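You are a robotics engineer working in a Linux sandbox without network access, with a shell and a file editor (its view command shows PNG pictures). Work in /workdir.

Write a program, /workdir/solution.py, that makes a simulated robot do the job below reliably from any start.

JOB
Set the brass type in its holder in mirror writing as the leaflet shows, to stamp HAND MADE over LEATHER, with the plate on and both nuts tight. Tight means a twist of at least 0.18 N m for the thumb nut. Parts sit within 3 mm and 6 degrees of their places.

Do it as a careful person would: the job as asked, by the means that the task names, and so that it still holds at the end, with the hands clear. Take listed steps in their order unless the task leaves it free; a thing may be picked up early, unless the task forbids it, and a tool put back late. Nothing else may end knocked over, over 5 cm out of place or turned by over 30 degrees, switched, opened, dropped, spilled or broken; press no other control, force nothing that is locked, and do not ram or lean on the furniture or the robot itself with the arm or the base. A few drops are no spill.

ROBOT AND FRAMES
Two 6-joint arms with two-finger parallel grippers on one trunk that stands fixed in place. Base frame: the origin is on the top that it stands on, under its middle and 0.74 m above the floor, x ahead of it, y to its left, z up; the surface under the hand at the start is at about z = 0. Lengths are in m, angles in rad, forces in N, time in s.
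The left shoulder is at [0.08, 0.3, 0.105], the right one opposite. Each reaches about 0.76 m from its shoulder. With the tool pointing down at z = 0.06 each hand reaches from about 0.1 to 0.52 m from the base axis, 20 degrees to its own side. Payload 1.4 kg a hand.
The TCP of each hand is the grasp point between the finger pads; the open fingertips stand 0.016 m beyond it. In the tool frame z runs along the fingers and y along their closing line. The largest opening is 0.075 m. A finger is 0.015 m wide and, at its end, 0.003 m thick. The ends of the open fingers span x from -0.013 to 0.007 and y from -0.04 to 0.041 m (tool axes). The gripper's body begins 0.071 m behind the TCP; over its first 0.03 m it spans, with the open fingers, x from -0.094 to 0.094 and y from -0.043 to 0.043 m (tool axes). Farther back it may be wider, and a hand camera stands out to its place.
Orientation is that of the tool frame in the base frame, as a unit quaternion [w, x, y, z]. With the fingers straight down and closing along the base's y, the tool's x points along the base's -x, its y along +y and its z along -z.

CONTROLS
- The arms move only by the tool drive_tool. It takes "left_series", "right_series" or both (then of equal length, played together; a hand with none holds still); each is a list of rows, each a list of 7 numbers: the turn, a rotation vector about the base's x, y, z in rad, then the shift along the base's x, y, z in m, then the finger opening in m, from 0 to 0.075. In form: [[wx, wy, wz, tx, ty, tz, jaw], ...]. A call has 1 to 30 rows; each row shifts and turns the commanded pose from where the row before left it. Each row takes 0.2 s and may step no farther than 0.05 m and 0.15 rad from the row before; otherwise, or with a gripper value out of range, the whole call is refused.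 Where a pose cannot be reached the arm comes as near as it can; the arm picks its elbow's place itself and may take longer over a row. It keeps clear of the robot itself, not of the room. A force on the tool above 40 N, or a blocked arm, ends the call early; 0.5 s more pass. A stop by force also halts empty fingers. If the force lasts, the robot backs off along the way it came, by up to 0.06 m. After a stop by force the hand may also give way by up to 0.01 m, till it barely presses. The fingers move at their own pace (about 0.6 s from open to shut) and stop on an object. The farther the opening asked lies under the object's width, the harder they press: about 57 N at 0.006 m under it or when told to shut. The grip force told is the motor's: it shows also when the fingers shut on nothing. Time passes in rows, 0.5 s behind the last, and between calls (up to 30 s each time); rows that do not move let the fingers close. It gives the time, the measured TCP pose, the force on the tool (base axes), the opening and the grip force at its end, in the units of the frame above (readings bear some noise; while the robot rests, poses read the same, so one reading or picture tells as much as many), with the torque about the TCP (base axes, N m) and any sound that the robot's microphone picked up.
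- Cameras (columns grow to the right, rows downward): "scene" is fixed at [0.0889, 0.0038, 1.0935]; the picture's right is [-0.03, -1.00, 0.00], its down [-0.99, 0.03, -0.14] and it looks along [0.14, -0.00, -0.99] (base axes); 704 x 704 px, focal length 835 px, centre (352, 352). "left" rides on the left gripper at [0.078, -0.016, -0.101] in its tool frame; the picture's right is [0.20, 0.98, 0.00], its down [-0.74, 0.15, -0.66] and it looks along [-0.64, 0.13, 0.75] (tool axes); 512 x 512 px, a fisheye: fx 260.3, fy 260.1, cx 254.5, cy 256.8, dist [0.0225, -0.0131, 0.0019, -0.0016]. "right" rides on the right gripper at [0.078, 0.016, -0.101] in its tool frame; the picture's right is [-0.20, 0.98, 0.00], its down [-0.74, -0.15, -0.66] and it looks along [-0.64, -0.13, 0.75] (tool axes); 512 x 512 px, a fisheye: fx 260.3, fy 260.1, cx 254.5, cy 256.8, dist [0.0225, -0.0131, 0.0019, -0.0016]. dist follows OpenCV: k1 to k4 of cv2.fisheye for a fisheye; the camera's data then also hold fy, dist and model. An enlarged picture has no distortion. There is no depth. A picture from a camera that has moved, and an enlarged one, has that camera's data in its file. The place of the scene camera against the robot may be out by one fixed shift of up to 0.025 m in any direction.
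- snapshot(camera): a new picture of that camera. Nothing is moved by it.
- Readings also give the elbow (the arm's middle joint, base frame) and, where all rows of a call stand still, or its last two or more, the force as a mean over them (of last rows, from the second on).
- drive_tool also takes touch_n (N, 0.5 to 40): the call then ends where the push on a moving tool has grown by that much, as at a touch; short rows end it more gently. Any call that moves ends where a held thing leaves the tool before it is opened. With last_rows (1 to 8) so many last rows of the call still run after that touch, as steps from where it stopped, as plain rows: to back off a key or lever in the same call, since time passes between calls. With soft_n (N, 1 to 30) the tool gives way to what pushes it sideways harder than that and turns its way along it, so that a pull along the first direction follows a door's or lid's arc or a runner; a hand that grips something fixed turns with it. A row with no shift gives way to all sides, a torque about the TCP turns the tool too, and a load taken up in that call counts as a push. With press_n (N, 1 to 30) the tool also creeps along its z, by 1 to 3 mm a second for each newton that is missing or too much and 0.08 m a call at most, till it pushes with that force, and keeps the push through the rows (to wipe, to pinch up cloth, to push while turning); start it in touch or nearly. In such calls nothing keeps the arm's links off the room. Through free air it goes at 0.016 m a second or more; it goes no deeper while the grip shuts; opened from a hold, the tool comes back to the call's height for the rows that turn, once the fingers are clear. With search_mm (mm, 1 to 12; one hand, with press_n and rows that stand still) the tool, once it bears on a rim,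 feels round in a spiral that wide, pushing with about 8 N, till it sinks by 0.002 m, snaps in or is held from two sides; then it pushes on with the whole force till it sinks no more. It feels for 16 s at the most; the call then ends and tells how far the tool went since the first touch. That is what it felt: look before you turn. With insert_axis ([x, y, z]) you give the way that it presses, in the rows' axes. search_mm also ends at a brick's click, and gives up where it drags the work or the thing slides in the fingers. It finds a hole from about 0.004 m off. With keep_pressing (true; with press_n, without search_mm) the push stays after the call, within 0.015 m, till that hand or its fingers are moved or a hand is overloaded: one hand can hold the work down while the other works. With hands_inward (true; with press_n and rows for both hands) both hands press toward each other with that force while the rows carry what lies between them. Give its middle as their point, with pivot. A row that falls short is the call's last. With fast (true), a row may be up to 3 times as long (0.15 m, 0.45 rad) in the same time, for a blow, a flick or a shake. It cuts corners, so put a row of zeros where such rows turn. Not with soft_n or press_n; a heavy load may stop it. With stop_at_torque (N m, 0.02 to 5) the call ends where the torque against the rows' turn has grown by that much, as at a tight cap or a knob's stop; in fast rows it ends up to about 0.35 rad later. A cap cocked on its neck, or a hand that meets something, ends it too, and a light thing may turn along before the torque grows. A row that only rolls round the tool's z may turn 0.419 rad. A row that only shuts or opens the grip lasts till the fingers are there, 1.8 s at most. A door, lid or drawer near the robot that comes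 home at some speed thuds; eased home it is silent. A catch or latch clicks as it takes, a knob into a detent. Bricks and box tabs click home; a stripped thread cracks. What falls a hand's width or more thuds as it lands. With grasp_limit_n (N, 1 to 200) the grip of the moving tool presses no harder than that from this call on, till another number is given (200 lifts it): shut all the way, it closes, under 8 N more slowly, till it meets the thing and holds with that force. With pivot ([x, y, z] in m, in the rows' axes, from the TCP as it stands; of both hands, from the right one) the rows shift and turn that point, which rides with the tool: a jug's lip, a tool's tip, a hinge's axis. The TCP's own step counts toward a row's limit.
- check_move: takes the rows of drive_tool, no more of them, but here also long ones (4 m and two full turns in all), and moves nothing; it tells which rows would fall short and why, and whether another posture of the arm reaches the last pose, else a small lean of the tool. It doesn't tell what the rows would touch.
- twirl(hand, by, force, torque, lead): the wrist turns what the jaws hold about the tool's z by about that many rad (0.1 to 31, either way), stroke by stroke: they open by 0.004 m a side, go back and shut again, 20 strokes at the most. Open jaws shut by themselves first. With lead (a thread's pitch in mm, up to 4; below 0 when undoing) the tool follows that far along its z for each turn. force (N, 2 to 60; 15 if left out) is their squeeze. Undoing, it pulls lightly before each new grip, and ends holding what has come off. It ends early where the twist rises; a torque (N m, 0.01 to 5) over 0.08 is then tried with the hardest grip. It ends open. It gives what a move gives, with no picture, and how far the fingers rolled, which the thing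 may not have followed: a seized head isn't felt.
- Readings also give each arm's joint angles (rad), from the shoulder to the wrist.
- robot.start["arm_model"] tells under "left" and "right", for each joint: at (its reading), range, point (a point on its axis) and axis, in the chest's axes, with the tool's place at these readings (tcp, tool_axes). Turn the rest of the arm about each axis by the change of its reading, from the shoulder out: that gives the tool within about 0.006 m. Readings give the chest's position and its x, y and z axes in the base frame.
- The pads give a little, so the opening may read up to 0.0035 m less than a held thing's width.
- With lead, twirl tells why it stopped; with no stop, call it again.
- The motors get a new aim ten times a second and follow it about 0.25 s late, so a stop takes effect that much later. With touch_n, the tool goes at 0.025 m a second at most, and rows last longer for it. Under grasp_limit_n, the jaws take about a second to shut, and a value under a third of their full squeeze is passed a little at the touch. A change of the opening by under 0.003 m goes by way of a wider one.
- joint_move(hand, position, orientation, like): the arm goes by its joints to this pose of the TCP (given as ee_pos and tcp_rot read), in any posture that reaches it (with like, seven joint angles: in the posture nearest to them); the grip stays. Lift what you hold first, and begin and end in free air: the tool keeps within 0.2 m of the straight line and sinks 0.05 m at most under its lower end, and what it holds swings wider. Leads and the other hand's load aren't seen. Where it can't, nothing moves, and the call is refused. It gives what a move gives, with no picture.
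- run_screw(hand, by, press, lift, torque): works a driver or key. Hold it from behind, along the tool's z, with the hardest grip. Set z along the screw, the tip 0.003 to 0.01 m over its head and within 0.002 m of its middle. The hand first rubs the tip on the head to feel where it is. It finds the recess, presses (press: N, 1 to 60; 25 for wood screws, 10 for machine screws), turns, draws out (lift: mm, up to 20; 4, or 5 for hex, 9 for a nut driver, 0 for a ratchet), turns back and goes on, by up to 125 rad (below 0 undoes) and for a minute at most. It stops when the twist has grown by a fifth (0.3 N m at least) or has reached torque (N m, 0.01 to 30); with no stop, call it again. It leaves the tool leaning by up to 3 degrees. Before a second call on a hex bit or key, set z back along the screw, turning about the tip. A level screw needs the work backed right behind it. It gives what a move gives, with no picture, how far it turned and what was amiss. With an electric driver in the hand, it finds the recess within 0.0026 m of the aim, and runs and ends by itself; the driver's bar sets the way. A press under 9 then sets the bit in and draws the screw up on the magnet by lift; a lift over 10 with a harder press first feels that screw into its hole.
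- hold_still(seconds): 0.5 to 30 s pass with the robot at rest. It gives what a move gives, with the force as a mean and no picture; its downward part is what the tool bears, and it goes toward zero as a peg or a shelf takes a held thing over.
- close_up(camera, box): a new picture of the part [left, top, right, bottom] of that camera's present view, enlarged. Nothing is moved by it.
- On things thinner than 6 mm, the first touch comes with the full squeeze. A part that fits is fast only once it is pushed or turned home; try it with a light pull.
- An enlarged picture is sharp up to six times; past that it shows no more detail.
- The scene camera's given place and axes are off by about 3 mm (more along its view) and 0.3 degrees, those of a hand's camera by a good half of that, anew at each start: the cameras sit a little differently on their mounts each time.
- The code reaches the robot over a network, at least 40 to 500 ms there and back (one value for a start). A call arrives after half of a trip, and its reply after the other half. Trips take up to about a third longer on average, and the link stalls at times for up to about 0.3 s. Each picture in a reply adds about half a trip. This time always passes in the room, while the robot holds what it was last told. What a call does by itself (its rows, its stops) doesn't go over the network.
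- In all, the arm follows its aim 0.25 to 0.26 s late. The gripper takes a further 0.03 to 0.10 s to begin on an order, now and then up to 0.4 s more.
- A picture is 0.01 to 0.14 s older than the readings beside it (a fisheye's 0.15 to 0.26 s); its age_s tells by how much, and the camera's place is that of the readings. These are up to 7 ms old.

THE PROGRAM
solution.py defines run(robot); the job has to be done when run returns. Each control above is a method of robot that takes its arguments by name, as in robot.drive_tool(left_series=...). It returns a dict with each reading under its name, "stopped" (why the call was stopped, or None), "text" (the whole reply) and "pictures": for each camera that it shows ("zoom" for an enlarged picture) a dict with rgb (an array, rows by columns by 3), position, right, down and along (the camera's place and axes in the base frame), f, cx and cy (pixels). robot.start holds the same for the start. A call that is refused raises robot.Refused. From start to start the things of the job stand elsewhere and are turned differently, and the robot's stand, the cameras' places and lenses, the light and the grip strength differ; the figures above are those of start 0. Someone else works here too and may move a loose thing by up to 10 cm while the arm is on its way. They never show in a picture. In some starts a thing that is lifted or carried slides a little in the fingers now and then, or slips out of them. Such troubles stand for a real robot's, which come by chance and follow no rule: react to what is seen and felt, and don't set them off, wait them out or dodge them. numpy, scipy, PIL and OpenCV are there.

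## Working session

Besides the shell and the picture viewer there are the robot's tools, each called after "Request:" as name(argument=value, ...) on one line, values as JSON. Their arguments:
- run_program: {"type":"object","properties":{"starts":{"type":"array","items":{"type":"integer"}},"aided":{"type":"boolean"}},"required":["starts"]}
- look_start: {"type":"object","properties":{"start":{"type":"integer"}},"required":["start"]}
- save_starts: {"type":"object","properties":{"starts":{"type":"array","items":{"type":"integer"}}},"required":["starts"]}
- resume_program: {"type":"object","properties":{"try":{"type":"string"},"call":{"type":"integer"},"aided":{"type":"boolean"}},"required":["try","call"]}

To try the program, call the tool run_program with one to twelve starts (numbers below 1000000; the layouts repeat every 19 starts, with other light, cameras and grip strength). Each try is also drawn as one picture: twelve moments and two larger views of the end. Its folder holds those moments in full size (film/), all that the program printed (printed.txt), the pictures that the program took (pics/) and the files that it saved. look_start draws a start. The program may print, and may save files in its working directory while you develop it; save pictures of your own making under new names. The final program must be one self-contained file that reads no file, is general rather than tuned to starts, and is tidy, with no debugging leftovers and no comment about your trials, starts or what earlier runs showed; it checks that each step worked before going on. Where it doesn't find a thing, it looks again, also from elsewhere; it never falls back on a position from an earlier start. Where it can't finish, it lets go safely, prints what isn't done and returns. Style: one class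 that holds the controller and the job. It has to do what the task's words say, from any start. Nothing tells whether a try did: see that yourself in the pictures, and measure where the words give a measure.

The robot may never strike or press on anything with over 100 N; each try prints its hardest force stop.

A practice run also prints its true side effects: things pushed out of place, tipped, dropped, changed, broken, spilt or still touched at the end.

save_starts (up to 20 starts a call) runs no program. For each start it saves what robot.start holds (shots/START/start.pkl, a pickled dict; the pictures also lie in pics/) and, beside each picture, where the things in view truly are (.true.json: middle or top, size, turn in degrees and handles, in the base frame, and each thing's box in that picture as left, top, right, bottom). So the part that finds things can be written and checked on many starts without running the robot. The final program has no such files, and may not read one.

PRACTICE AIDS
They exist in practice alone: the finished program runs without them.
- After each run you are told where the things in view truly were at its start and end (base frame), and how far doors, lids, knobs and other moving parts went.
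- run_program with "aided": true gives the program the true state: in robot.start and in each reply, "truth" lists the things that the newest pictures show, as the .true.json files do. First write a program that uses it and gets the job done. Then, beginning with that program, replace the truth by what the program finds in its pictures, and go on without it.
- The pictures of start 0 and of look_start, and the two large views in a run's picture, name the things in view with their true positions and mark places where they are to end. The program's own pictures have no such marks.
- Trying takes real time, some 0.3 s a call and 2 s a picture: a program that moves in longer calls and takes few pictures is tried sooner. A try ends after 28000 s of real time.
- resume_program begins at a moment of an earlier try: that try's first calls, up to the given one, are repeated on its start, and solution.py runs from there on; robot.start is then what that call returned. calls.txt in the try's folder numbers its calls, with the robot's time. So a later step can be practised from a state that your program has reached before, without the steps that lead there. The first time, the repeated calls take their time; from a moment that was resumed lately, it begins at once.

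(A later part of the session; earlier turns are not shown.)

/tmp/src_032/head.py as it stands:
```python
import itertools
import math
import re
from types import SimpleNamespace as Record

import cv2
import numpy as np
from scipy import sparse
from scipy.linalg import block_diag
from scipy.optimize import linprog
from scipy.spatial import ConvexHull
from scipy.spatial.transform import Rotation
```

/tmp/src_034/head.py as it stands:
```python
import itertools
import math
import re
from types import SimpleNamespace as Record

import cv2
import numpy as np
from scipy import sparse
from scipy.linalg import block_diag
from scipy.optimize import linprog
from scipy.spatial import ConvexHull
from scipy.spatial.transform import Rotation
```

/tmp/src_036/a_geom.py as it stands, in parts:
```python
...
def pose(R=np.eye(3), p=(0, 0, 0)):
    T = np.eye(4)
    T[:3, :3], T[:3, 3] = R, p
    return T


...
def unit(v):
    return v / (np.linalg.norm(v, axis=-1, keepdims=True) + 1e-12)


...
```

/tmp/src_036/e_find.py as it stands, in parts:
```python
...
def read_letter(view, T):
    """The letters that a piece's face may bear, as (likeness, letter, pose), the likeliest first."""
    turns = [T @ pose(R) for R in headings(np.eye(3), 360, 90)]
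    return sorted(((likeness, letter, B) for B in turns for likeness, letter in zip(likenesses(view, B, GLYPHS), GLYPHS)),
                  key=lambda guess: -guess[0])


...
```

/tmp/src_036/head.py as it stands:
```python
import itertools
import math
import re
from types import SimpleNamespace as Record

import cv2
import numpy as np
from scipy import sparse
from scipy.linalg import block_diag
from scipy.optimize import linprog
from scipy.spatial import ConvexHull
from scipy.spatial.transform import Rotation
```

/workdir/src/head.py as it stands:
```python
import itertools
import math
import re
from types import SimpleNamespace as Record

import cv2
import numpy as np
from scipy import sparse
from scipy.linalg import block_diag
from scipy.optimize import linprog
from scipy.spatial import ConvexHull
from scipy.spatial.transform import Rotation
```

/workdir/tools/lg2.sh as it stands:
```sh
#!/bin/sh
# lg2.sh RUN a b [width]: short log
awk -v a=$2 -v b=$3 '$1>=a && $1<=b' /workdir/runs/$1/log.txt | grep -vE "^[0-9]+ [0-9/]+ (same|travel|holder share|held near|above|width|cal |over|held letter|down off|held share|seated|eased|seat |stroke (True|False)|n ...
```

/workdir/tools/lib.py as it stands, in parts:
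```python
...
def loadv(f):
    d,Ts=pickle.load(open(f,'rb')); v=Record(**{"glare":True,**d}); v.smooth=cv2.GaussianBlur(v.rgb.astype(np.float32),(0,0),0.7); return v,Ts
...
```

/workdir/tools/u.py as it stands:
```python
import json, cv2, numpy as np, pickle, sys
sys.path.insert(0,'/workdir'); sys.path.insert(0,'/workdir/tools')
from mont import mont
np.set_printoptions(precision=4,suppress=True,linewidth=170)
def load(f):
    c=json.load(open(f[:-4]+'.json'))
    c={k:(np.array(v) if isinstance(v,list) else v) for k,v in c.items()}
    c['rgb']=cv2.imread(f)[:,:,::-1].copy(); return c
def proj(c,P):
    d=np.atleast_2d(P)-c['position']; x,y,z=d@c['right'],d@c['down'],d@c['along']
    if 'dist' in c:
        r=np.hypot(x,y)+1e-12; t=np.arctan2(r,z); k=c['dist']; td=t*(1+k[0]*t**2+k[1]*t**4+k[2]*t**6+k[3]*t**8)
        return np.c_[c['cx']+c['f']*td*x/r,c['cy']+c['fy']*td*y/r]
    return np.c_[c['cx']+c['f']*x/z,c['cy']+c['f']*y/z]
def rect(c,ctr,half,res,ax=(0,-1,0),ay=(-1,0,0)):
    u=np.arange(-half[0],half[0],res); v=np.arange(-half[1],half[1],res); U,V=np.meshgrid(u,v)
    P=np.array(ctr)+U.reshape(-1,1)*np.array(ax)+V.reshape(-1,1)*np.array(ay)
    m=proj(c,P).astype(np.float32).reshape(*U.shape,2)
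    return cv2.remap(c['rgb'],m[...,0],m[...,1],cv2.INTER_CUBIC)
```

```bash
cd /workdir; sh tools/lg2.sh 036_start305 0 2000 130 | grep -nE "TROUBLE|take E|take piece|relocate|sweep|survey" | tail -90
```

```text
87:475 252 take piece right moves 3 cost 4.84 [ 0.166 -0.054 0.008] tool pitch 21 side 0 head -83
88:478 253 relocate None None score 0.90 [-2.8 -0. 0.3 1.1 0.2 0.4] 
90:491 257 relocate None None score 0.92 [-2.3 2.1 0.6 -0.5 -0.4 0.4] 
91:491 258 take piece right moves 2 cost 2.67 [ 0.367 -0.148 0.02 ] tool pitch 44 side -0 head -179
92:494 258 relocate None H score 0.91 [ -2.1 4.4 -6.4 2. 1. 179.4] 
94:505 260 relocate H H score 1.01 [ 2.4 -1.7 -2.3 0.1 0.6 179.7] 
96:509 261 relocate H H score 1.14 [ 4.1 0.3 -1.3 -0.5 -0.9 0.1] 
97:523 266 take piece left moves 3 cost 5.13 [0.477 0.364 0.008] tool pitch 7 side 0 head -167
98:525 266 relocate None None score 0.88 [-2.4 -0.1 3.2 -1.8 0.4 -0. ] 
100:536 272 relocate None None score 0.96 [-1.4 0.6 -2.8 -0.5 0.3 -0.1] 
101:537 273 take piece left moves 2 cost 2.67 [0.256 0.26 0.02 ] tool pitch -24 side -0 head -90
102:540 273 relocate None None score 0.95 [-0.2 1.5 -1.4 0.1 -0.1 0. ] 
104:552 275 relocate None None score 0.94 [-4.9 -0.9 1.3 -0.5 -0.5 -0.5] 
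105:553 275 take piece left moves 1 cost 0.50 [0.255 0.24 0.025] tool pitch 29 side -1 head -150
106:555 276 relocate None N score 1.18 [ -3.1 -0.3 0.5 -1.9 0. 179.9] 
107:568 277 TROUBLE no part that is needed is found within reach
108:582 299 survey []
110:586 299 sweep [0.262 0.109 0.034] []
112:589 300 sweep [0.262 0.052 0.033] []
114:591 301 sweep [ 0.264 -0.005 0.033] []
115:591 302 TROUBLE no part that is needed is found within reach
116:605 324 survey []
118:609 325 sweep [0.262 0.108 0.032] []
120:613 326 sweep [0.263 0.052 0.033] []
122:615 327 sweep [ 0.263 -0.005 0.033] []
123:615 328 TROUBLE no part that is needed is found within reach
124:629 348 survey []
126:633 349 sweep [0.262 0.108 0.032] []
128:636 350 sweep [0.263 0.052 0.033] []
130:639 350 sweep [ 0.263 -0.005 0.033] []
131:639 351 TROUBLE no part that is needed is found within reach
132:653 372 survey []
134:657 373 sweep [0.262 0.108 0.033] []
136:660 374 sweep [0.263 0.051 0.033] []
138:663 375 sweep [ 0.264 -0.005 0.033] []
139:663 376 TROUBLE no part that is needed is found within reach
140:677 397 survey []
142:681 398 sweep [0.263 0.109 0.033] []
144:685 399 sweep [0.262 0.052 0.033] []
146:688 400 sweep [ 0.264 -0.005 0.033] []
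147:688 401 TROUBLE no part that is needed is found within reach
148:702 424 survey []
150:705 424 sweep [0.263 0.11 0.032] []
152:708 425 sweep [0.263 0.051 0.033] []
154:711 426 sweep [ 0.263 -0.006 0.033] []
155:711 427 TROUBLE no part that is needed is found within reach
156:725 447 survey []
158:729 447 sweep [0.262 0.108 0.033] []
160:733 448 sweep [0.264 0.052 0.032] []
162:736 449 sweep [ 0.262 -0.006 0.033] []
163:736 450 TROUBLE no part that is needed is found within reach
164:750 473 survey []
166:753 474 sweep [0.263 0.109 0.032] []
168:756 475 sweep [0.263 0.052 0.033] []
170:758 476 sweep [ 0.262 -0.005 0.033] []
171:758 477 TROUBLE no part that is needed is found within reach
172:772 499 survey []
174:776 499 sweep [0.262 0.109 0.033] []
176:778 500 sweep [0.263 0.053 0.032] []
178:781 501 sweep [ 0.264 -0.005 0.033] []
179:781 502 TROUBLE no part that is needed is found within reach
180:795 522 survey []
182:799 523 sweep [0.263 0.108 0.031] []
184:802 524 sweep [0.264 0.052 0.032] []
186:805 525 sweep [ 0.263 -0.006 0.033] []
187:805 525 TROUBLE no part that is needed is found within reach
188:819 548 survey []
190:823 549 sweep [0.263 0.11 0.033] []
192:826 550 sweep [0.264 0.051 0.032] []
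194:829 550 sweep [ 0.263 -0.004 0.033] []
195:829 551 TROUBLE no part that is needed is found within reach
196:842 572 survey []
198:845 573 sweep [0.263 0.11 0.032] []
200:848 574 sweep [0.262 0.051 0.033] []
202:851 574 sweep [ 0.263 -0.005 0.033] []
203:851 575 TROUBLE no part that is needed is found within reach
204:865 594 survey []
206:868 595 sweep [0.263 0.109 0.032] []
208:871 595 sweep [0.262 0.052 0.033] []
210:874 596 sweep [ 0.264 -0.006 0.032] []
211:874 597 TROUBLE no part that is needed is found within reach
212:887 614 survey []
214:891 615 sweep [0.262 0.11 0.033] []
216:895 616 sweep [0.263 0.051 0.033] []
218:898 617 sweep [ 0.263 -0.005 0.033] []
219:898 617 TROUBLE no part that is needed is found within reach
220:912 638 survey []
222:916 638 sweep [0.262 0.109 0.034] []
224:919 639 sweep [0.262 0.052 0.033] []
226:921 640 sweep [ 0.262 -0.006 0.033] []
```

```bash
cd /workdir && sh tools/lg2.sh 036_start311 0 2000 130 | sed -n '/take plate/,$p' | cut -c1-150 | head -90; for d in runs/036_*; do tail -1 $d/log.txt | cut -c1-30; done
```

```text
817 734 take plate right moves 1 cost 0.90 [0.423 0.016 0.027] tool pitch 29 side 0 head -90
820 734 relocate None None score 0.95 [-2.1 -0.1 0.6 0.7 -0. -0. ] 
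834 736 pushed [ 0.47 -0.2 3.9 -0.06 0.18 -0.18]
837 737 plate share 0.97 [ 0.65 0.18 0.67 0.49 0.1 -0.18]
837 737 take nut right moves 0 cost 0.81 [ 0.356 -0.072 0.037] tool pitch 14 side 0 head 158
840 738 tipped 0.79 38 rest 0.87 75
840 738 relocate None None score 0.87 [ 0.8 -5. -23.7 8.9 21.1 -5.3] 
840 739 take nut right moves 1 cost 0.59 [ 0.364 -0.08 0.017] tool pitch 0 side -0 head 148
842 739 relocate None None score 0.76 [-0.8 -0.3 -0.8 0.1 0.2 2. ] 
852 741 pushed [ 0.56 -0.14 6.7 -0.09 -0.08 -0.32]
854 741 strokes [(8, 'left', 16, 'pitch 14 '), (8, 'left', 16, 'pitch 14 '), (13, 'right', 10, 'pitch -0 '), (10, 'right', 8, 'pit
980 744 stopped stopped in row 11 (right hand): the torque grew by the amount asked; the commanded pose is now the measured one [0
1005 745 firm True [0.09 0.1 0.1 0.12 0.19 0.19 0.24 0.32 0.3 0.31 0.37 0.31 0.21 0.03 0.06 0.15 0.26 0.23 0.34]
1012 746 take nut left moves 1 cost 1.09 [0.307 0.345 0.017] tool pitch -0 side 0 head -119
1015 746 relocate None None score 0.77 [ 0.4 8.1 -1. -1. -0. -1.3] 
1029 749 pushed [-0.52 -0.35 10.39 0.4 0.7 -0.56]
1035 751 pushed [ 0.07 -0.39 8.72 0.18 0.05 -0.38]
1039 753 pushed [ 1.53 0.51 5.15 -0.75 -0.04 -0.16]
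1041 753 strokes [(39, 'left', 30, 'pitch -0 '), (38, 'left', 29, 'pitch -0 '), (20, 'left', 31, 'pitch -14'), (20, 'left', 31, 'p
1097 755 stopped stopped in row 19 (left hand): the torque grew by the amount asked; the commanded pose is now the measured one [-
1133 756 firm True [-0.03 0.02 0.16 0.11 0.12 0.1 0.08 0.09 0.1 0.14 0.11 0.14 0.18 0.16 0.16 0.2 0.16 0.19 0.15 0.2 0.16 0.16 0.1
1137 757 Traceback (most recent call last):
922 1957/3561/641 check left 3
795 1610/3126/231 check left 3
709 1329/2619/154 check left 2

715 1503/2751/199 check left 2
660 1289/2466/144 check left 2
981 2343/3960/487 check right 
927 1781/3231/243 check right 
822 1893/3262/297 check right 
1126 2069/3934/201 check left 
1087 2329/3987/466 check left 
708 1555/2881/315 check right 
```

```bash
cd /workdir && grep -E "survey|TROUBLE" runs/036_start305/log.txt | cut -c1-700 | head -14; grep -B6 -A1 "TROUBLE a piece is not" runs/036_start305/log.txt | grep -E "take|reloc|tipped|TROU" | cut -c1-160; ls runs/036_start305 | grep -E "^s0" | head -80 | tr '\n' ' '
```

```text
12 5/148/30 survey [] [('piece', [0.166, -0.054, 0.008]), ('A', [0.229, -0.192, 0.024]), ('nut', [0.052, -0.137, 0.005]), ('T', [0.22, -0.225, 0.024]), ('piece', [0.168, 0.004, 0.008]), ('piece', [0.159, 0.092, 0.009]), ('D', [0.269, 0.226, 0.025]), ('*', [0.206, 0.195, 0.024]), ('B', [0.293, -0.277, 0.024]), ('A', [0.363, -0.28, 0.025]), ('E', [0.471, -0.243, 0.012]), ('H', [0.364, -0.113, 0.025]), ('L', [0.454, -0.1, 0.013]), ('F', [0.292, -0.18, 0.025]), ('piece', [0.477, 0.364, 0.008]), ('R', [0.409, 0.233, 0.024]), ('K', [0.352, 0.237, 0.024]), ('A', [0.397, 0.305, 0.025]), ('*', [0.463, 0.182, 0.012]), ('piece', [0.384, 0.437, 0.009]), ('M', [0.32, 0.438, 0.012]), ('piece', [0.384, 0.4
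97 229/569/72 TROUBLE a piece is not where it was
112 251/643/91 survey [] [('piece', [0.166, -0.054, 0.008]), ('nut', [0.052, -0.138, 0.005]), ('A', [0.229, -0.192, 0.025]), ('T', [0.22, -0.225, 0.024]), ('piece', [0.168, 0.004, 0.008]), ('piece', [0.159, 0.093, 0.009]), ('D', [0.269, 0.226, 0.025]), ('*', [0.221, 0.261, 0.024]), ('B', [0.293, -0.277, 0.024]), ('L', [0.454, -0.1, 0.013]), ('F', [0.293, -0.181, 0.024]), ('piece', [0.477, 0.364, 0.008]), ('R', [0.409, 0.233, 0.024]), ('K', [0.352, 0.237, 0.024]), ('A', [0.397, 0.305, 0.025]), ('*', [0.463, 0.181, 0.012]), ('piece', [0.384, 0.437, 0.009]), ('M', [0.32, 0.438, 0.012]), ('piece', [0.384, 0.476, 0.009]), ('nut', [0.179, 0.334, 0.005])]
302 603/1275/125 TROUBLE a piece is not where it was
316 616/1341/152 survey [] [('piece', [0.166, -0.054, 0.008]), ('nut', [0.052, -0.138, 0.005]), ('piece', [0.168, 0.004, 0.008]), ('piece', [0.159, 0.093, 0.009]), ('B', [0.293, -0.277, 0.024]), ('F', [0.293, -0.181, 0.025]), ('piece', [0.477, 0.364, 0.008]), ('K', [0.352, 0.237, 0.024]), ('piece', [0.384, 0.476, 0.009]), ('piece', [0.339, 0.47, 0.009]), ('nut', [0.179, 0.334, 0.005])]
319 652/1377/156 TROUBLE a piece is not where it was
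333 662/1445/181 survey [] [('piece', [0.166, -0.054, 0.008]), ('nut', [0.052, -0.138, 0.005]), ('piece', [0.168, 0.004, 0.008]), ('piece', [0.159, 0.093, 0.009]), ('B', [0.293, -0.277, 0.024]), ('F', [0.293, -0.181, 0.025]), ('piece', [0.477, 0.364, 0.008]), ('K', [0.352, 0.237, 0.024]), ('piece', [0.384, 0.476, 0.009]), ('nut', [0.179, 0.334, 0.005])]
336 698/1477/186 TROUBLE a piece is not where it was
350 710/1570/210 survey ['piece'] [('piece', [0.166, -0.054, 0.008]), ('nut', [0.052, -0.138, 0.005]), ('piece', [0.168, 0.004, 0.008]), ('piece', [0.159, 0.093, 0.009]), ('B', [0.293, -0.277, 0.024]), ('F', [0.293, -0.181, 0.024]), ('piece', [0.477, 0.364, 0.008]), ('K', [0.352, 0.237, 0.024]), ('nut', [0.179, 0.334, 0.005])]
568 1155/2271/277 TROUBLE no part that is needed is found within reach
582 1164/2334/299 survey [] [('*', [0.158, 0.093, 0.01]), ('nut', [0.052, -0.138, 0.005]), ('B', [0.293, -0.277, 0.024]), ('F', [0.293, -0.181, 0.025]), ('K', [0.352, 0.237, 0.024]), ('nut', [0.179, 0.334, 0.005])]
591 1208/2376/302 TROUBLE no part that is needed is found within reach
605 1218/2431/324 survey [] [('*', [0.158, 0.093, 0.01]), ('nut', [0.052, -0.138, 0.005]), ('B', [0.293, -0.277, 0.024]), ('F', [0.293, -0.181, 0.025]), ('K', [0.352, 0.237, 0.024]), ('nut', [0.179, 0.334, 0.005])]
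615 1267/2478/328 TROUBLE no part that is needed is found within reach
95 223/550/63 take * right moves 1 cost 0.75 [0.206 0.195 0.024] tool pitch 29 side -1 head -109
97 229/569/72 tipped -1.00 0 rest -0.30 0
97 229/569/72 relocate * 0 score -1.00  ASKEW
97 229/569/72 TROUBLE a piece is not where it was
300 597/1262/120 take piece left moves 2 cost 3.48 [0.384 0.437 0.009] tool pitch 37 side 0 head 128
302 603/1275/125 tipped -1.00 0 rest 0.47 14
302 603/1275/125 relocate None None score 0.47 [  -2.3    0.5  -10.6   -1.7 -137.9 -115.2] 
302 603/1275/125 TROUBLE a piece is not where it was
316 616/1343/153 take piece left moves 2 cost 3.68 [0.339 0.47  0.009] tool pitch 37 side 0 head -88
319 652/1377/156 tipped -1.00 0 rest 0.06 1
319 652/1377/156 relocate None None score 0.06 [  6.4   4.8  17.1  82.4  12.4 -13.9] 
319 652/1377/156 TROUBLE a piece is not where it was
333 662/1446/182 take piece left moves 2 cost 3.68 [0.384 0.476 0.009] tool pitch -24 side -0 head 121
336 698/1477/186 tipped -1.00 0 rest 0.00 0
336 698/1477/186 relocate None None score 0.00 [ -6.3   0.2  13.4  78.5 -85.4 -53. ] 
336 698/1477/186 TROUBLE a piece is not where it was
s0016_cal.jpg s0020_cal.jpg s0023_cal.jpg s0025_cal.jpg s0028_cal.jpg s0031_cal.jpg s0037_cal.jpg s0040_cal.jpg s0042_cal.jpg s0044_cal.jpg s0046_cal.jpg s0048_cal.jpg s0050_rel.jpg s0054_held.jpg s0058_sight.jpg s0063_seated.jpg s0067_rel.jpg s0072_held.jpg s0075_sight.jpg s0080_seated.jpg s0082_rel.jpg s0086_held.jpg s0090_sight.jpg s0095_seated.jpg s0097_rel.jpg s0116_seated.jpg s0116_sweep.jpg s0119_seated.jpg s0119_sweep.jpg s0121_seated.jpg s0121_sweep.jpg s0123_rel.jpg s0127_held.jpg s0131_sight.jpg s0136_seated.jpg s0140_rel.jpg s0145_held.jpg s0148_sight.jpg s0153_seated.jpg s0157_rel.jpg s0162_held.jpg s0166_sight.jpg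 s0171_seated.jpg s0173_rel.jpg s0177_held.jpg s0181_sight.jpg s0186_seated.jpg s0188_rel.jpg s0193_held.jpg s0195_sight.jpg s0200_seated.jpg s0202_rel.jpg s0207_held.jpg s0211_sight.jpg s0214_blocked.jpg s0216_sight.jpg s0220_loosened.jpg s0223_seated.jpg s0230_rel.jpg s0234_held.jpg s0238_sight.jpg s0243_seated.jpg s0247_rel.jpg s0252_held.jpg s0255_sight.jpg s0260_seated.jpg s0269_rel.jpg s0274_held.jpg s0278_held.jpg s0283_rel.jpg s0287_rel.jpg s0292_held.jpg s0295_sight.jpg s0300_seated.jpg s0302_rel.jpg s0319_rel.jpg s0336_rel.jpg s0353_sweep.jpg s0355_rel.jpg s0361_held.jpg 
```

View /workdir/runs/036_start305/film.png

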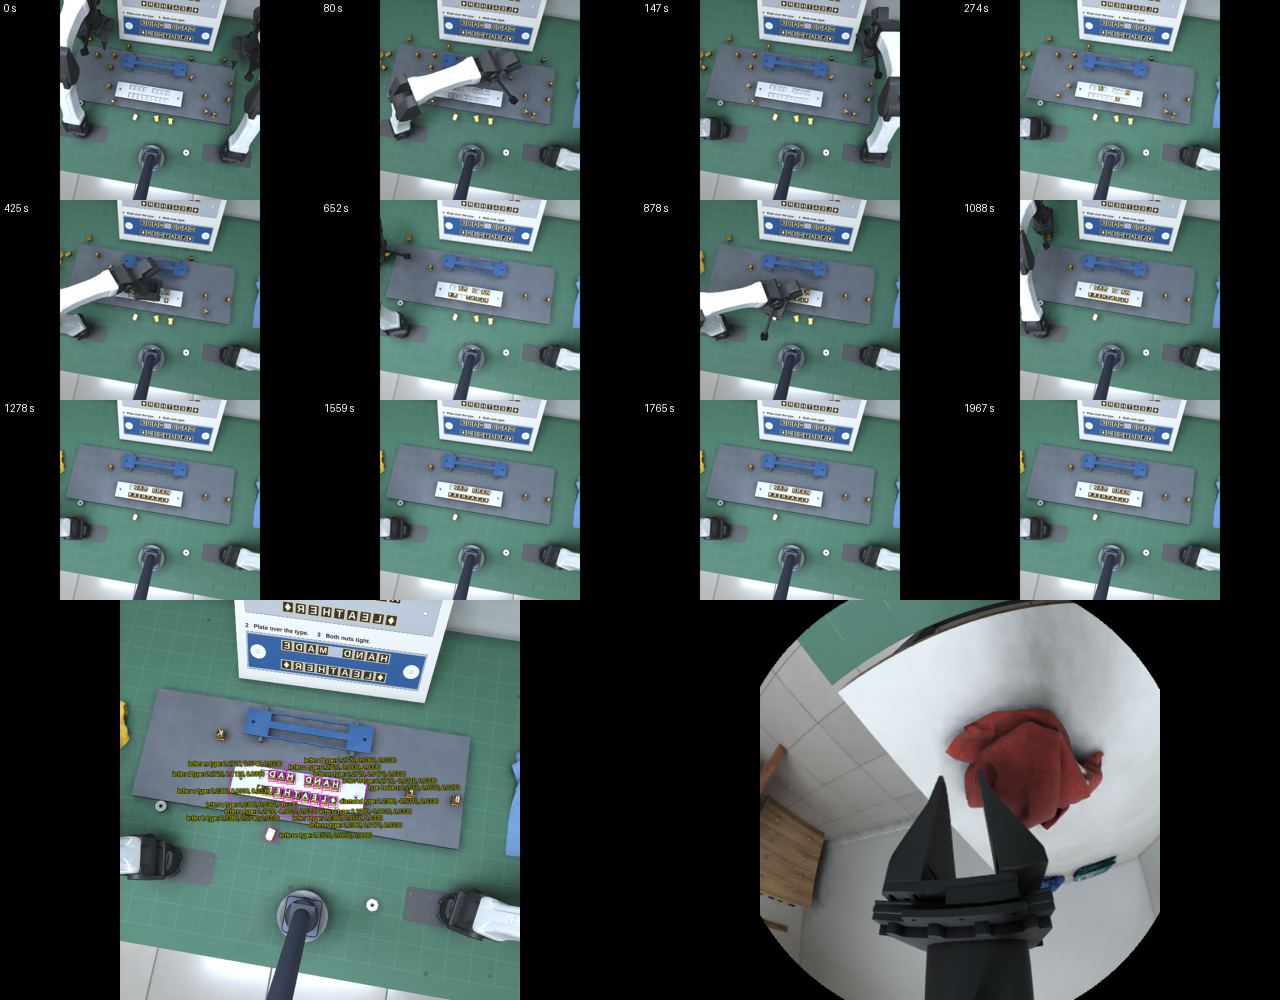

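```bash
cd /workdir && awk '$1>=350 && $1<=475' runs/036_start305/log.txt | grep -E "take|relocate|held letter|sweep|stage|seat " | cut -c1-150; grep -n "def legible" -A8 src/*.py; grep -n "def read_letter" -B22 -A22 src/e_find.py; grep -n "def fit_piece" -A28 src/e_find.py
```

```text
353 742/1592/212 sweep [0.391 0.477 0.008] [('piece', False, [0.387, 0.434, 0.009])]
353 742/1593/213 take piece left moves 2 cost 3.41 [0.387 0.434 0.009] tool pitch -29 side -0 head -53
355 747/1601/213 relocate None None score 0.96 [0.5 0.5 3.2 0.8 1.5 0.1] 
362 757/1644/214 stage 0 [0.277 0.252 0.027] tip 24 pitch 44 side 0 head 120
371 774/1668/215 relocate None None score 0.74 [  1.3 -26.6  -3.4  96.9  -0.2  -0. ] 
372 774/1683/220 take piece left moves 3 cost 5.60 [0.291 0.23  0.021] tool pitch 7 side 0 head 120
375 783/1689/220 relocate None None score 0.91 [-0.5 -0.6  1.2  0.7 -0.7 -0.3] 
380 793/1714/226 stage 2 [0.247 0.252 0.021] tip 0 pitch 8 side -0 head -90
389 810/1739/227 relocate None None score 0.98 [-1.  -1.   0.3  0.1 -0.2 -0.5] 
389 810/1740/228 take piece left moves 2 cost 3.68 [0.248 0.252 0.021] tool pitch 37 side 1 head 89
393 821/1750/229 relocate None D score 0.93 [   1.2   -1.    -4.5   -0.8  -12.  -178.8] 
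397 828/1762/230 held letter D D 0.94
398 828/1764/230 stage 0 [0.277 0.252 0.026] tip 13 pitch -33 side 0 head 30
406 842/1783/230 relocate D D score 1.09 [ 2.8 -3.6  0.2  1.   0.1 -0.3] 
407 842/1784/231 take D left moves 1 cost 1.05 [0.275 0.248 0.025] tool pitch 29 side 1 head 119
410 849/1791/231 relocate D D score 1.10 [ 1.8 -0.6  0.1 -0.8 -2.6  0.6] 
415 855/1799/231 held letter D D 0.81
415 855/1799/231 seat (-0.056999999999999995, 0.017) pitch 29 side 0 head 90
423 868/1833/236 take piece left moves 3 cost 5.00 [0.159 0.093 0.009] tool pitch -0 side -0 head 165
426 878/1841/236 relocate None * score 1.00 [-0.7 -2.5 -0.6 -6.1 -0.8  1.1] 
427 878/1851/239 take piece left moves 3 cost 5.15 [0.168 0.004 0.008] tool pitch 29 side 1 head 108
430 886/1856/239 relocate None None score 0.91 [-2.3 -1.6  1.1 -1.  -0.5 -0.1] 
435 895/1877/244 stage 1 [ 0.357 -0.138  0.02 ] tip 0 pitch 29 side 0 head 90
443 907/1898/244 relocate None None score 0.88 [-2.8 -0.6 -0.8  1.3 -0.4  0.5] 
443 907/1899/246 take piece left moves 2 cost 2.75 [ 0.358 -0.14   0.02 ] tool pitch 44 side -1 head 179
445 915/1907/246 relocate None E score 0.96 [ -2.4  -4.3  -0.4  -1.1   2.2 179.7] 
449 922/1917/247 held letter E E 0.97
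449 922/1918/247 stage 0 [ 0.367 -0.148  0.026] tip 12 pitch -33 side 0 head -0
456 936/1940/248 relocate E E score 1.02 [ 4.7 -4.1 -1.7  0.6  1.  12.1] 
460 949/1953/248 take E right moves 1 cost 1.18 [ 0.363 -0.143  0.025] tool pitch 29 side -1 head -167
463 956/1961/248 relocate E E score 1.16 [-4.   2.7 -0.  -0.6  0.6  0.1] 
467 962/1971/249 held letter E E 0.88
467 962/1971/249 seat (-0.038, -0.017) pitch 27 side 0 head -90
475 976/2001/252 take piece right moves 3 cost 4.84 [ 0.166 -0.054  0.008] tool pitch 21 side 0 head -83
src/e_find.py:58:def legible(guesses):
src/e_find.py-59-    """Whether the first of these guesses is a good match, and clearly better than any other letter."""
src/e_find.py-60-    likeness, letter, _ = guesses[0]
src/e_find.py-61-    return likeness > max(0.76, next(other for other, rival, _ in guesses if rival != letter) + 0.035)
src/e_find.py-62-
src/e_find.py-63-
src/e_find.py-64-def brassiness(view, image):
src/e_find.py-65-    """How much each colour is like brass (0 to 1); where the view allows for glare, pale colours count too."""
src/e_find.py-66-    red, green, blue = np.moveaxis(image, -1, 0)
29-
30-def glyph_images():
31-    n, images = round(2 * GLYPH_HALF / GLYPH_CELL), {}
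32-    for letter, outlines in OUTLINES.items():
33-        image = np.zeros((8 * n, 8 * n), np.float32)
34-        cv2.fillPoly(image, [np.round((o + GLYPH_HALF) / GLYPH_CELL * 8).astype(np.int32) for o in outlines], 1.0)
35-        images[letter] = cv2.GaussianBlur(cv2.resize(image, (n, n), interpolation=cv2.INTER_AREA), (0, 0), 0.8)
36-    return images
37-
38-
39-GLYPH_IMAGES = glyph_images()
40-
41-
42-def likenesses(view, T, letters, play=0.001):
43-    """How well a piece's face, within that play of where the pose T has it, matches each of the letters."""
44-    half = np.full(2, GLYPH_HALF + play)
45-    face, _ = flatten(view, T @ shift(z=PIECE_FACE), -half, half + 0.0001, GLYPH_CELL)
46-    shades = face[..., 0] + face[..., 1], np.sqrt(np.maximum(face[..., 0] - face[..., 2], 0) + 4)
47-    return [max(float(cv2.matchTemplate(shade, GLYPH_IMAGES[letter], cv2.TM_CCOEFF_NORMED).max()) for shade in shades)
48-            for letter in letters]
49-
50-
51:def read_letter(view, T):
52-    """The letters that a piece's face may bear, as (likeness, letter, pose), the likeliest first."""
53-    turns = [T @ pose(R) for R in headings(np.eye(3), 360, 90)]
54-    return sorted(((likeness, letter, B) for B in turns for likeness, letter in zip(likenesses(view, B, GLYPHS), GLYPHS)),
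55-                  key=lambda guess: -guess[0])
56-
57-
58-def legible(guesses):
59-    """Whether the first of these guesses is a good match, and clearly better than any other letter."""
60-    likeness, letter, _ = guesses[0]
61-    return likeness > max(0.76, next(other for other, rival, _ in guesses if rival != letter) + 0.035)
62-
63-
64-def brassiness(view, image):
65-    """How much each colour is like brass (0 to 1); where the view allows for glare, pale colours count too."""
66-    red, green, blue = np.moveaxis(image, -1, 0)
67-    yellow = (red - blue) / (red + green + blue + 40) * (green > 0.6 * red)
68-    if view.glare:
69-        return np.maximum((yellow - 0.02) / 0.05, (np.minimum(red, green) - 200) / 25).clip(0, 1)
70-    return ((yellow - 0.07) / 0.07).clip(0, 1)
71-
72-
73-def colours(view, points):
112:def fit_piece(view, T, prior, width):
113-    """Fits a piece near the pose T, with its letter if that can be read; its score tells how well."""
114-    fit = changed(refine([view], PIECES[None], T, upright_spread(T, *prior), width), letter=None)
115-    faced = fit.pose[:3, 2] @ unit(view.pose[:3, 3] - T[:3, 3]) > 0.35 and fit.share > 0.4
116-    if faced and legible(guesses := read_letter(view, fit.pose)):
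117-        likeness, letter, _ = guesses[0]
118-        fit = changed(best_of(refine([view], PIECES[letter], B, upright_spread(B, *prior), width / 2)
119-                              for other, same, B in guesses[:4] if same == letter and other > likeness - 0.05), letter=letter)
120-    inside, outside = brass_match(view, fit.pose)
121-    fit.score = fit.share * min(1, inside / 0.3) * min(1, fit.count / 80) + 0.3 * (inside - 1) - 0.6 * outside \
122-        + (0.2 if fit.letter else -end_doubt(view, fit.pose))
123-    return fit
124-
125-
126-def knurling(view, T):
127-    """How clearly a nut that is seen edge-on shows stripes across its rim, as an addition to its score."""
128-    facing = unit(apply(inv(T), view.pose[:3, 3]))
129-    if abs(facing[2]) > 0.37:
130-        return 0.0
131-    a = math.atan2(facing[1], facing[0]) + np.linspace(-0.9, 0.9, 48)
132-    rim = [at_height(NUT_RADIUS * np.c_[np.cos(a), np.sin(a)], z) for z in np.linspace(-0.003, 0.003, 5)]
133-    shade = np.sqrt(sample(view.smooth, pixels(view, apply(T, rim))).mean(2) + 10)
134-    stripes = np.median(abs(np.median(shade - cv2.blur(shade, (7, 1)), axis=0)))
135-    return float(np.interp(stripes, (0.03, 0.1, 0.3), (-0.4, 0, 0.15)))
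136-
137-
138-def fit_nut(view, T, prior, width):
139-    """Fits a nut near the pose T; its score tells how well, and how free of colour its upper half is."""
140-    fit = refine([view], NUT, T, upright_spread(T, *prior), width)
```

```bash
cd /workdir && cat > /tmp/a1.py <<'E'
exec(open('/workdir/tools/lib.py').read())
v,Ts=loadv('/workdir/runs/036_start305/v0426_rel.pkl'); T=Ts[0]
print(T.round(3), 'facing',T[:3,2]@unit(v.pose[:3,3]-T[:3,3]))
print([(round(a,2),b) for a,b,_ in read_letter(v,T)[:8]])
cv2.imwrite('/tmp/a1.png',np.hstack([cv2.resize(v.rgb[:,:,::-1],(640,640)),cv2.resize(cv2.imread('/workdir/runs/036_start305/s0426_rel.jpg'),(640,640))]))
E
python3 /tmp/a1.py; cat tools/lib.py | head -30
```

```text
[[-0.266  0.002 -0.964  0.16 ]
 [-0.964  0.022  0.266  0.093]
 [ 0.022  1.    -0.004  0.007]
 [ 0.     0.     0.     1.   ]] facing 0.4814047322108505
[(0.82, '*'), (0.82, '*'), (0.78, '*'), (0.78, '*'), (0.7, 'F'), (0.69, 'A'), (0.63, 'A'), (0.62, 'R')]
import os; os.environ['OMP_NUM_THREADS']='1'; os.environ['OPENBLAS_NUM_THREADS']='1'
import glob, sys, pickle, json, time
sys.path.insert(0,'/workdir/tools')
from mont import mont
from u import load
_src=''.join(open(_f).read() for _f in ['/workdir/src/head.py']+sorted(glob.glob('/workdir/src/[a-z]_*.py')))
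_f='/tmp/cat_src.py'; open(_f,'w').write(_src); exec(compile(_src,_f,'exec'))
def quatR(q): return Rotation.from_quat([q[1],q[2],q[3],q[0]]).as_matrix()
def draw(view,shape,T,size=400,pad=1.3,im=None,col=(0,255,0)):
    P,_,_=seen_edges(view,shape,T); P=P if len(P) else shape.points; uv=pixels(view,apply(T,P)); ok=in_view(view,uv)
    if ok.any(): uv=uv[ok]
    c=(uv.min(0)+uv.max(0))/2; h=max((uv.max(0)-uv.min(0)).max()/2*pad,10); s=size/(2*h)
    M=np.array([[s,0,size/2-s*c[0]],[0,s,size/2-s*c[1]]]); im=cv2.warpAffine(np.ascontiguousarray(view.rgb[:,:,::-1]),M,(size,size),flags=cv2.INTER_CUBIC)
    im=(255*(im/255.)**0.75).astype(np.uint8)
    for p in uv@M[:,:2].T+M[:,2]: cv2.circle(im,tuple(np.round(p*8).astype(int)),7,(0,0,255),-1,cv2.LINE_AA,3)
    return im
def label(im,t): cv2.putText(im,str(t),(3,im.shape[0]-6),0,.45,(0,255,255),1); return im
def closed(o,z): return at_height(np.r_[o,o[:1]],z)

np.set_printoptions(precision=4,suppress=True,linewidth=170)
def scenes(): return dict(sorted({int(f.split('start')[1].split('/')[0]):f for f in glob.glob('/workdir/runs/00[78]_start*/log.pkl')}.items()))
MMDEG=np.array([1e3]*3+[180/np.pi]*3); VERB=[0]
def note(*a):
    if VERB[0]: print(*a,flush=True)
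def shot(*a): pass
def tool_note(T): return 'pitch %.0f side %.0f head %.0f'%(np.degrees(math.atan2(-T[2,0],-T[2,2])),np.degrees(math.asin(T[2,1])),np.degrees(math.atan2(T[1,0],T[0,0])))
def loadv(f):
    d,Ts=pickle.load(open(f,'rb')); v=Record(**{"glare":True,**d}); v.smooth=cv2.GaussianBlur(v.rgb.astype(np.float32),(0,0),0.7); return v,Ts
def crop(v,p,half,size,items=(),gamma=.55):
    """camera-fixed crop round world point p; half in m"""
```

View /tmp/a1.png

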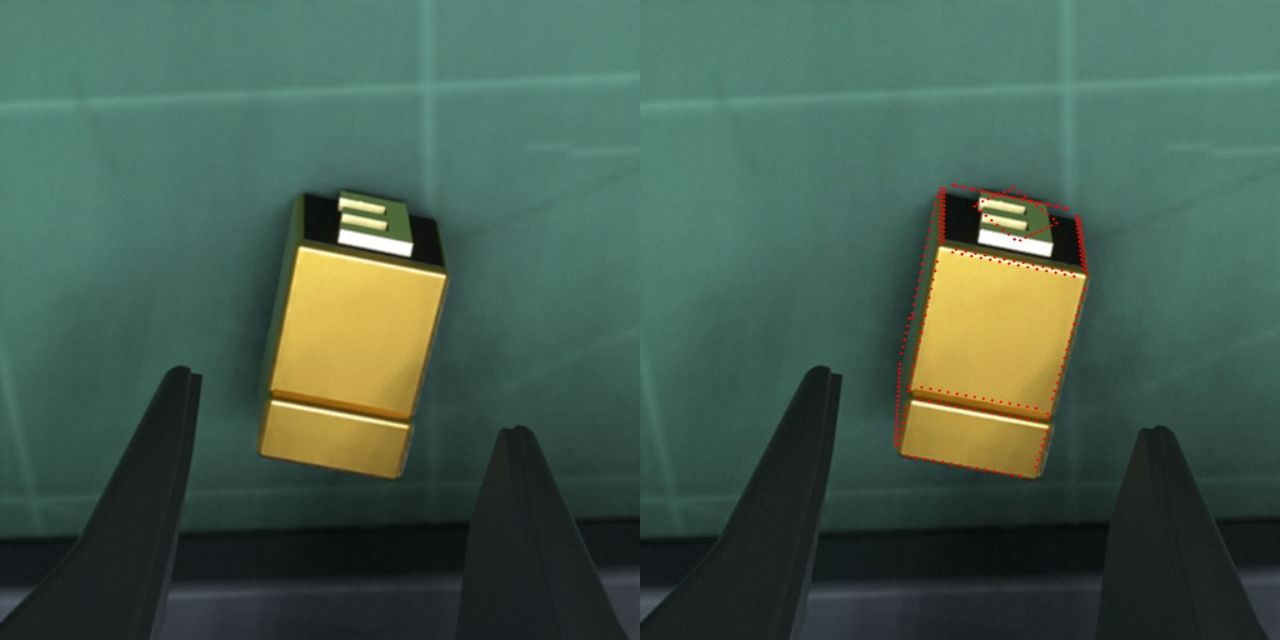

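```bash
cd /workdir && python3 - <<'E'
import re,glob
for f in sorted(glob.glob('runs/03[2346]_*/log.txt')):
    for l in open(f):
        if ' survey ' in l:
            sp=re.findall(r"\('([KFB])', \[[-\d.]+, [-\d.]+, ([\d.]+)\]",l); print(f.split('/')[1][4:],''.join(a for a,b in sp),[b for a,b in sp if b not in('0.024','0.025','0.026')] or '',end=' | '); break
E
echo; sh tools/lg2.sh 036_start311 0 817 130 | grep -vE "relocate [A-Z*] [A-Z*] score (1|0.9)|take [A-Z*] (left|right) moves 1" | cut -c1-125 | head -150
```

```text
start107 BF ['0.023'] | start118 K  | start47   | start54 BFK  | start58 BFK  | start60 BFK  | start64   | start70 BFK  | start71 BFK  | start72 K  | start2 BFK  | start32 BFK  | start34 BFK  | start64   | start70 BFK  | start71 BFK  | start72 K  | start209 BFK  | start210 BFK  | start211 BFK  | start212 BFK  | start214 BFK  | start216 BFK  | start221 BFK  | start222 BFK  | start223 BFK  | start224 BFK  | start225 BFK  | start227 BFK  | start305 BFK  | start308 BFK  | start310 BFK  | start311   | start312 BFK  | start313 BFK  | start314 BFK  | start315 BFK  | start316 BFK  | start317 BFK  | start321 BFK  | start322 BFK  | 
12 8 plate 0.0 0.0
12 11 plate 0.0 0.0
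12 15 plate 0.0 0.0
12 18 plate 0.0 0.0
12 25 holder [0.86, 0.29, 0.32, 0.33, 0.51, 0.32, 0.33, 0.35]
12 49 survey ['piece', 'nut']
32 58 calibrated [1 1 1 1 1 1]
55 67 calibrated [1 1 1 1 1 1]
62 69 plate 0.0 0.0
62 70 plate 0.0 0.0
62 71 plate 0.0 0.0
62 72 plate 0.0 0.0
69 74 plate 0.0 0.0
69 75 plate 0.0 0.0
69 76 plate 0.0 0.0
69 78 plate 0.0 0.0
75 79 sweep [0.372 0.068 0.02 ] [('N', False, [0.321, 0.145, 0.024]), ('D', False, [0.354, 0.147, 0.024]), ('T', False, [0.36
75 79 askew piece []
75 79 sweep [0.372 0.068 0.02 ] []
75 84 askew nut [([0.397, 0.11, 0.022], '-1.00 0'), ([0.34, 0.138, 0.042], '-1.00 0')]
75 84 sweep [0.372 0.068 0.02 ] []
77 86 sweep [0.297 0.218 0.02 ] [('R', False, [0.235, 0.129, 0.024]), ('K', False, [0.382, 0.202, 0.024])]
77 86 askew piece []
77 86 sweep [0.297 0.218 0.02 ] []
77 87 askew nut []
77 87 sweep [0.297 0.218 0.02 ] []
81 88 sweep [0.447 0.192 0.02 ] []
81 88 askew piece []
81 88 sweep [0.447 0.192 0.02 ] []
81 95 askew nut [([0.46, 0.113, 0.042], '-1.00 0'), ([0.46, 0.111, 0.042], '-1.00 0'), ([0.462, 0.107, 0.022], '-1.00 0')]
81 95 sweep [0.447 0.192 0.02 ] []
85 97 sweep [0.472 0.417 0.008] []
85 97 askew piece []
85 97 sweep [0.472 0.417 0.008] []
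85 103 askew nut [([0.434, 0.477, 0.042], '-1.00 0'), ([0.434, 0.454, 0.042], '-1.00 0'), ([0.432, 0.457, 0.022], '-1.00 0'),
85 103 sweep [0.472 0.417 0.008] []
91 104 sweep [0.172 0.268 0.008] []
91 104 askew piece []
91 104 sweep [0.172 0.268 0.008] []
91 106 askew nut [([0.192, 0.179, 0.042], '-1.00 0')]
91 106 sweep [0.172 0.268 0.008] []
93 108 sweep [ 0.497 -0.008 0.008] []
93 108 askew piece []
93 108 sweep [ 0.497 -0.008 0.008] []
93 110 askew nut [([0.508, -0.095, 0.022], '-1.00 0')]
93 110 sweep [ 0.497 -0.008 0.008] []
100 112 sweep [ 0.171 -0.232 0.008] [('piece', False, [0.182, -0.266, 0.009]), ('H', False, [0.169, -0.287, 0.011])]
100 114 askew nut [([0.082, -0.202, 0.022], '-1.00 0')]
100 114 sweep [ 0.171 -0.232 0.008] []
102 115 sweep [0.222 0.118 0.04 ] []
102 121 askew nut [([0.211, 0.032, 0.042], '-1.00 0'), ([0.214, 0.031, 0.042], '-1.00 0'), ([0.239, 0.114, 0.022], '-1.00 0')
102 121 sweep [0.222 0.118 0.04 ] []
104 122 sweep [ 0.222 -0.007 0.04 ] []
104 128 askew nut [([0.168, -0.075, 0.042], '-1.00 0'), ([0.173, -0.084, 0.022], '-1.00 0'), ([0.195, -0.017, 0.022], '-1.00 
104 128 sweep [ 0.222 -0.007 0.04 ] []
106 129 sweep [0.348 0.468 0.008] []
106 137 askew nut [([0.424, 0.482, 0.022], '-1.00 0'), ([0.423, 0.458, 0.022], '-1.00 0'), ([0.417, 0.482, 0.042], '-1.00 0')
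106 137 sweep [0.348 0.468 0.008] []
108 139 sweep [0.472 0.117 0.04 ] []
108 145 askew nut [([0.442, 0.097, 0.022], '-1.00 0'), ([0.438, 0.095, 0.042], '-1.00 0'), ([0.445, 0.097, 0.022], '-1.00 0')
108 145 sweep [0.472 0.117 0.04 ] []
110 146 sweep [0.347 0.218 0.02 ] []
110 147 askew nut []
110 147 sweep [0.347 0.218 0.02 ] []
112 148 sweep [0.198 0.468 0.008] []
112 154 askew nut [([0.23, 0.516, 0.022], '-1.00 0'), ([0.228, 0.513, 0.042], '-1.00 0'), ([0.188, 0.381, 0.042], '-1.00 0'),
112 154 sweep [0.198 0.468 0.008] []
114 156 sweep [ 0.222 -0.057 0.04 ] []
114 163 askew nut [([0.181, -0.056, 0.022], '-1.00 0'), ([0.163, -0.104, 0.022], '-1.00 0'), ([0.201, -0.114, 0.022], '-1.00 
114 163 sweep [ 0.222 -0.057 0.04 ] []
116 164 sweep [0.297 0.118 0.02 ] []
116 165 askew nut []
116 165 sweep [0.297 0.118 0.02 ] []
118 166 sweep [ 0.147 -0.057 0.008] []
118 172 askew nut [([0.223, -0.046, 0.022], '-1.00 0'), ([0.197, -0.111, 0.022], '-1.00 0'), ([0.164, -0.099, 0.022], '-1.00 
118 172 sweep [ 0.147 -0.057 0.008] []
148 176 take piece left moves 1 cost 0.41 [0.504 0.262 0.013] tool pitch 21 side -0 head 125
150 177 relocate None M score 1.13 [-1.2 -5.9 -0.7 -0.6 0.9 -2.5] 
230 186 take piece right moves 1 cost 1.07 [ 0.321 -0.215 0.025] tool pitch 7 side 0 head -90
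234 187 relocate None F score 1.12 [ -0.6 -4.6 -1.9 -1. -0.5 -90.6] 
234 187 take piece right moves 1 cost 0.53 [ 0.349 -0.347 0.012] tool pitch 7 side -0 head -92
236 197 tipped -1.00 0 rest -0.42 0
236 197 relocate None 0 score -1.00 ASKEW
236 197 TROUBLE a piece is not where it was
250 201 plate 0.0 0.0
250 204 plate 0.0 0.0
250 209 plate 0.0 0.0
250 212 plate 0.0 0.0
250 225 holder [0.37, 0.36, 0.55, 0.38, 0.33, 0.3, 0.26, 0.28, 0.35, 0.39, 0.24, 0.25, 0.35, 0.35, 0.3, 0.24]
250 250 survey ['nut']
254 251 plate 0.0 0.0
254 253 plate 0.0 0.0
254 254 plate 0.0 0.0
254 255 plate 0.78 [0.433 0.01 0.004]
260 257 sweep [ 0.346 -0.357 0.008] []
260 264 askew nut [([0.325, -0.32, 0.022], '-1.00 0'), ([0.325, -0.321, 0.022], '-1.00 0'), ([0.329, -0.326, 0.042], '-1.00 0
260 264 sweep [ 0.346 -0.357 0.008] []
264 265 sweep [ 0.371 -0.257 0.02 ] []
264 269 askew nut [([0.317, -0.239, 0.022], '-1.00 0'), ([0.32, -0.241, 0.042], '-1.00 0')]
264 269 sweep [ 0.371 -0.257 0.02 ] []
270 271 sweep [ 0.221 -0.307 0.04 ] []
270 271 askew nut []
270 271 sweep [ 0.221 -0.307 0.04 ] []
276 272 sweep [ 0.321 -0.432 0.008] []
276 280 askew nut [([0.325, -0.335, 0.042], '-1.00 0'), ([0.325, -0.336, 0.042], '-1.00 0'), ([0.318, -0.493, 0.022], '-1.00 
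276 280 sweep [ 0.321 -0.432 0.008] []
278 281 sweep [ 0.471 -0.383 0.008] []
278 289 askew nut [([0.413, -0.439, 0.022], '-1.00 0'), ([0.415, -0.438, 0.042], '-1.00 0'), ([0.45, -0.45, 0.022], '-1.00 0'
278 289 sweep [ 0.471 -0.383 0.008] []
284 291 sweep [ 0.147 -0.207 0.008] []
284 298 askew nut [([0.194, -0.133, 0.042], '-1.00 0'), ([0.192, -0.131, 0.022], '-1.00 0'), ([0.088, -0.265, 0.042], '-1.00 
284 298 sweep [ 0.147 -0.207 0.008] []
287 298 sweep [ 0.272 -0.032 0.02 ] []
287 307 askew nut [([0.355, -0.072, 0.042], '-1.00 0'), ([0.362, -0.076, 0.022], '0.78 27'), ([0.211, -0.079, 0.022], '-1.00 
287 307 sweep [ 0.272 -0.032 0.02 ] [('nut', True, [0.356, -0.072, 0.037])]
289 339 relocate None None score 0.84 [ 6.9 -4.1 0.1 2.2 3. -0.1] ASKEW
289 370 TROUBLE no part that is needed is found within reach
303 374 plate 0.0 0.0
303 377 plate 0.0 0.0
303 380 plate 0.0 0.0
303 383 plate 0.0 0.0
303 397 holder [0.38, 0.37, 0.55, 0.38, 0.29, 0.29, 0.26, 0.27, 0.24, 0.26, 0.36, 0.3, 0.35, 0.39, 0.29, 0.24]
303 419 survey []
306 420 plate 0.92 [0.425 0.015 0.024]
312 421 askew piece []
312 421 sweep [ 0.185 -0.094 0.028] []
315 421 askew piece []
315 421 sweep [ 0.206 -0.04 0.03 ] []
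318 422 askew piece []
318 422 sweep [0.225 0.013 0.033] []
319 423 take piece right moves 1 cost 0.96 [ 0.266 -0.254 0.025] tool pitch -0 side 0 head -106
322 423 relocate None L score 1.04 [ -0.7 6.1 -1.8 0.9 0.4 -178.7] 
345 425 take piece right moves 1 cost 0.70 [ 0.418 -0.223 0.025] tool pitch -0 side 0 head -151
348 425 relocate None E score 1.08 [ -6.2 0.2 -2.2 -0.4 -1.2 179.6] 
362 427 take piece right moves 1 cost 1.03 [ 0.319 -0.307 0.025] tool pitch 29 side 0 head -89
364 427 relocate None B score 1.15 [ -7.1 -0.4 -1.2 -0.1 0.3 178.3] 
371 432 tipped -1.00 0 rest -0.18 0
371 432 relocate D 0 score -1.00 ASKEW
371 432 TROUBLE a piece is not where it was
386 448 holder [0.35, 0.36, 0.47, 0.4, 0.21, 0.23, 0.38, 0.3, 0.33, 0.34, 0.34, 0.29, 0.29, 0.26, 0.27, 0.31]
386 472 survey []
405 474 take piece right moves 1 cost 2.41 [ 0.21 -0.219 0.012] tool pitch -0 side 0 head -148
408 475 relocate None H score 1.12 [ -4.5 -1.2 0. -1.7 -0.5 -179. ] 
423 477 take D right moves 2 cost 2.09 [0.354 0.147 0.024] tool pitch 37 side 0 head -87
430 479 stage 0 [0.277 0.148 0.024] tip 0 pitch 36 side 0 head -150
460 516 take piece right moves 4 cost 6.34 [ 0.384 -0.319 0.02 ] tool pitch 0 side 0 head 129
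463 517 relocate None A score 1.08 [ -3.1 -3.6 -1. -7.7 -89.5 7.1] 
479 520 take piece right moves 3 cost 6.53 [ 0.182 -0.266 0.009] tool pitch -0 side -7 head -105
482 521 relocate None None score 0.93 [-1.6 -2.2 -2. -0.3 -0.4 -0.4] 
488 524 stage 2 [ 0.397 -0.183 0.021] tip 0 pitch 6 side -7 head -119
```

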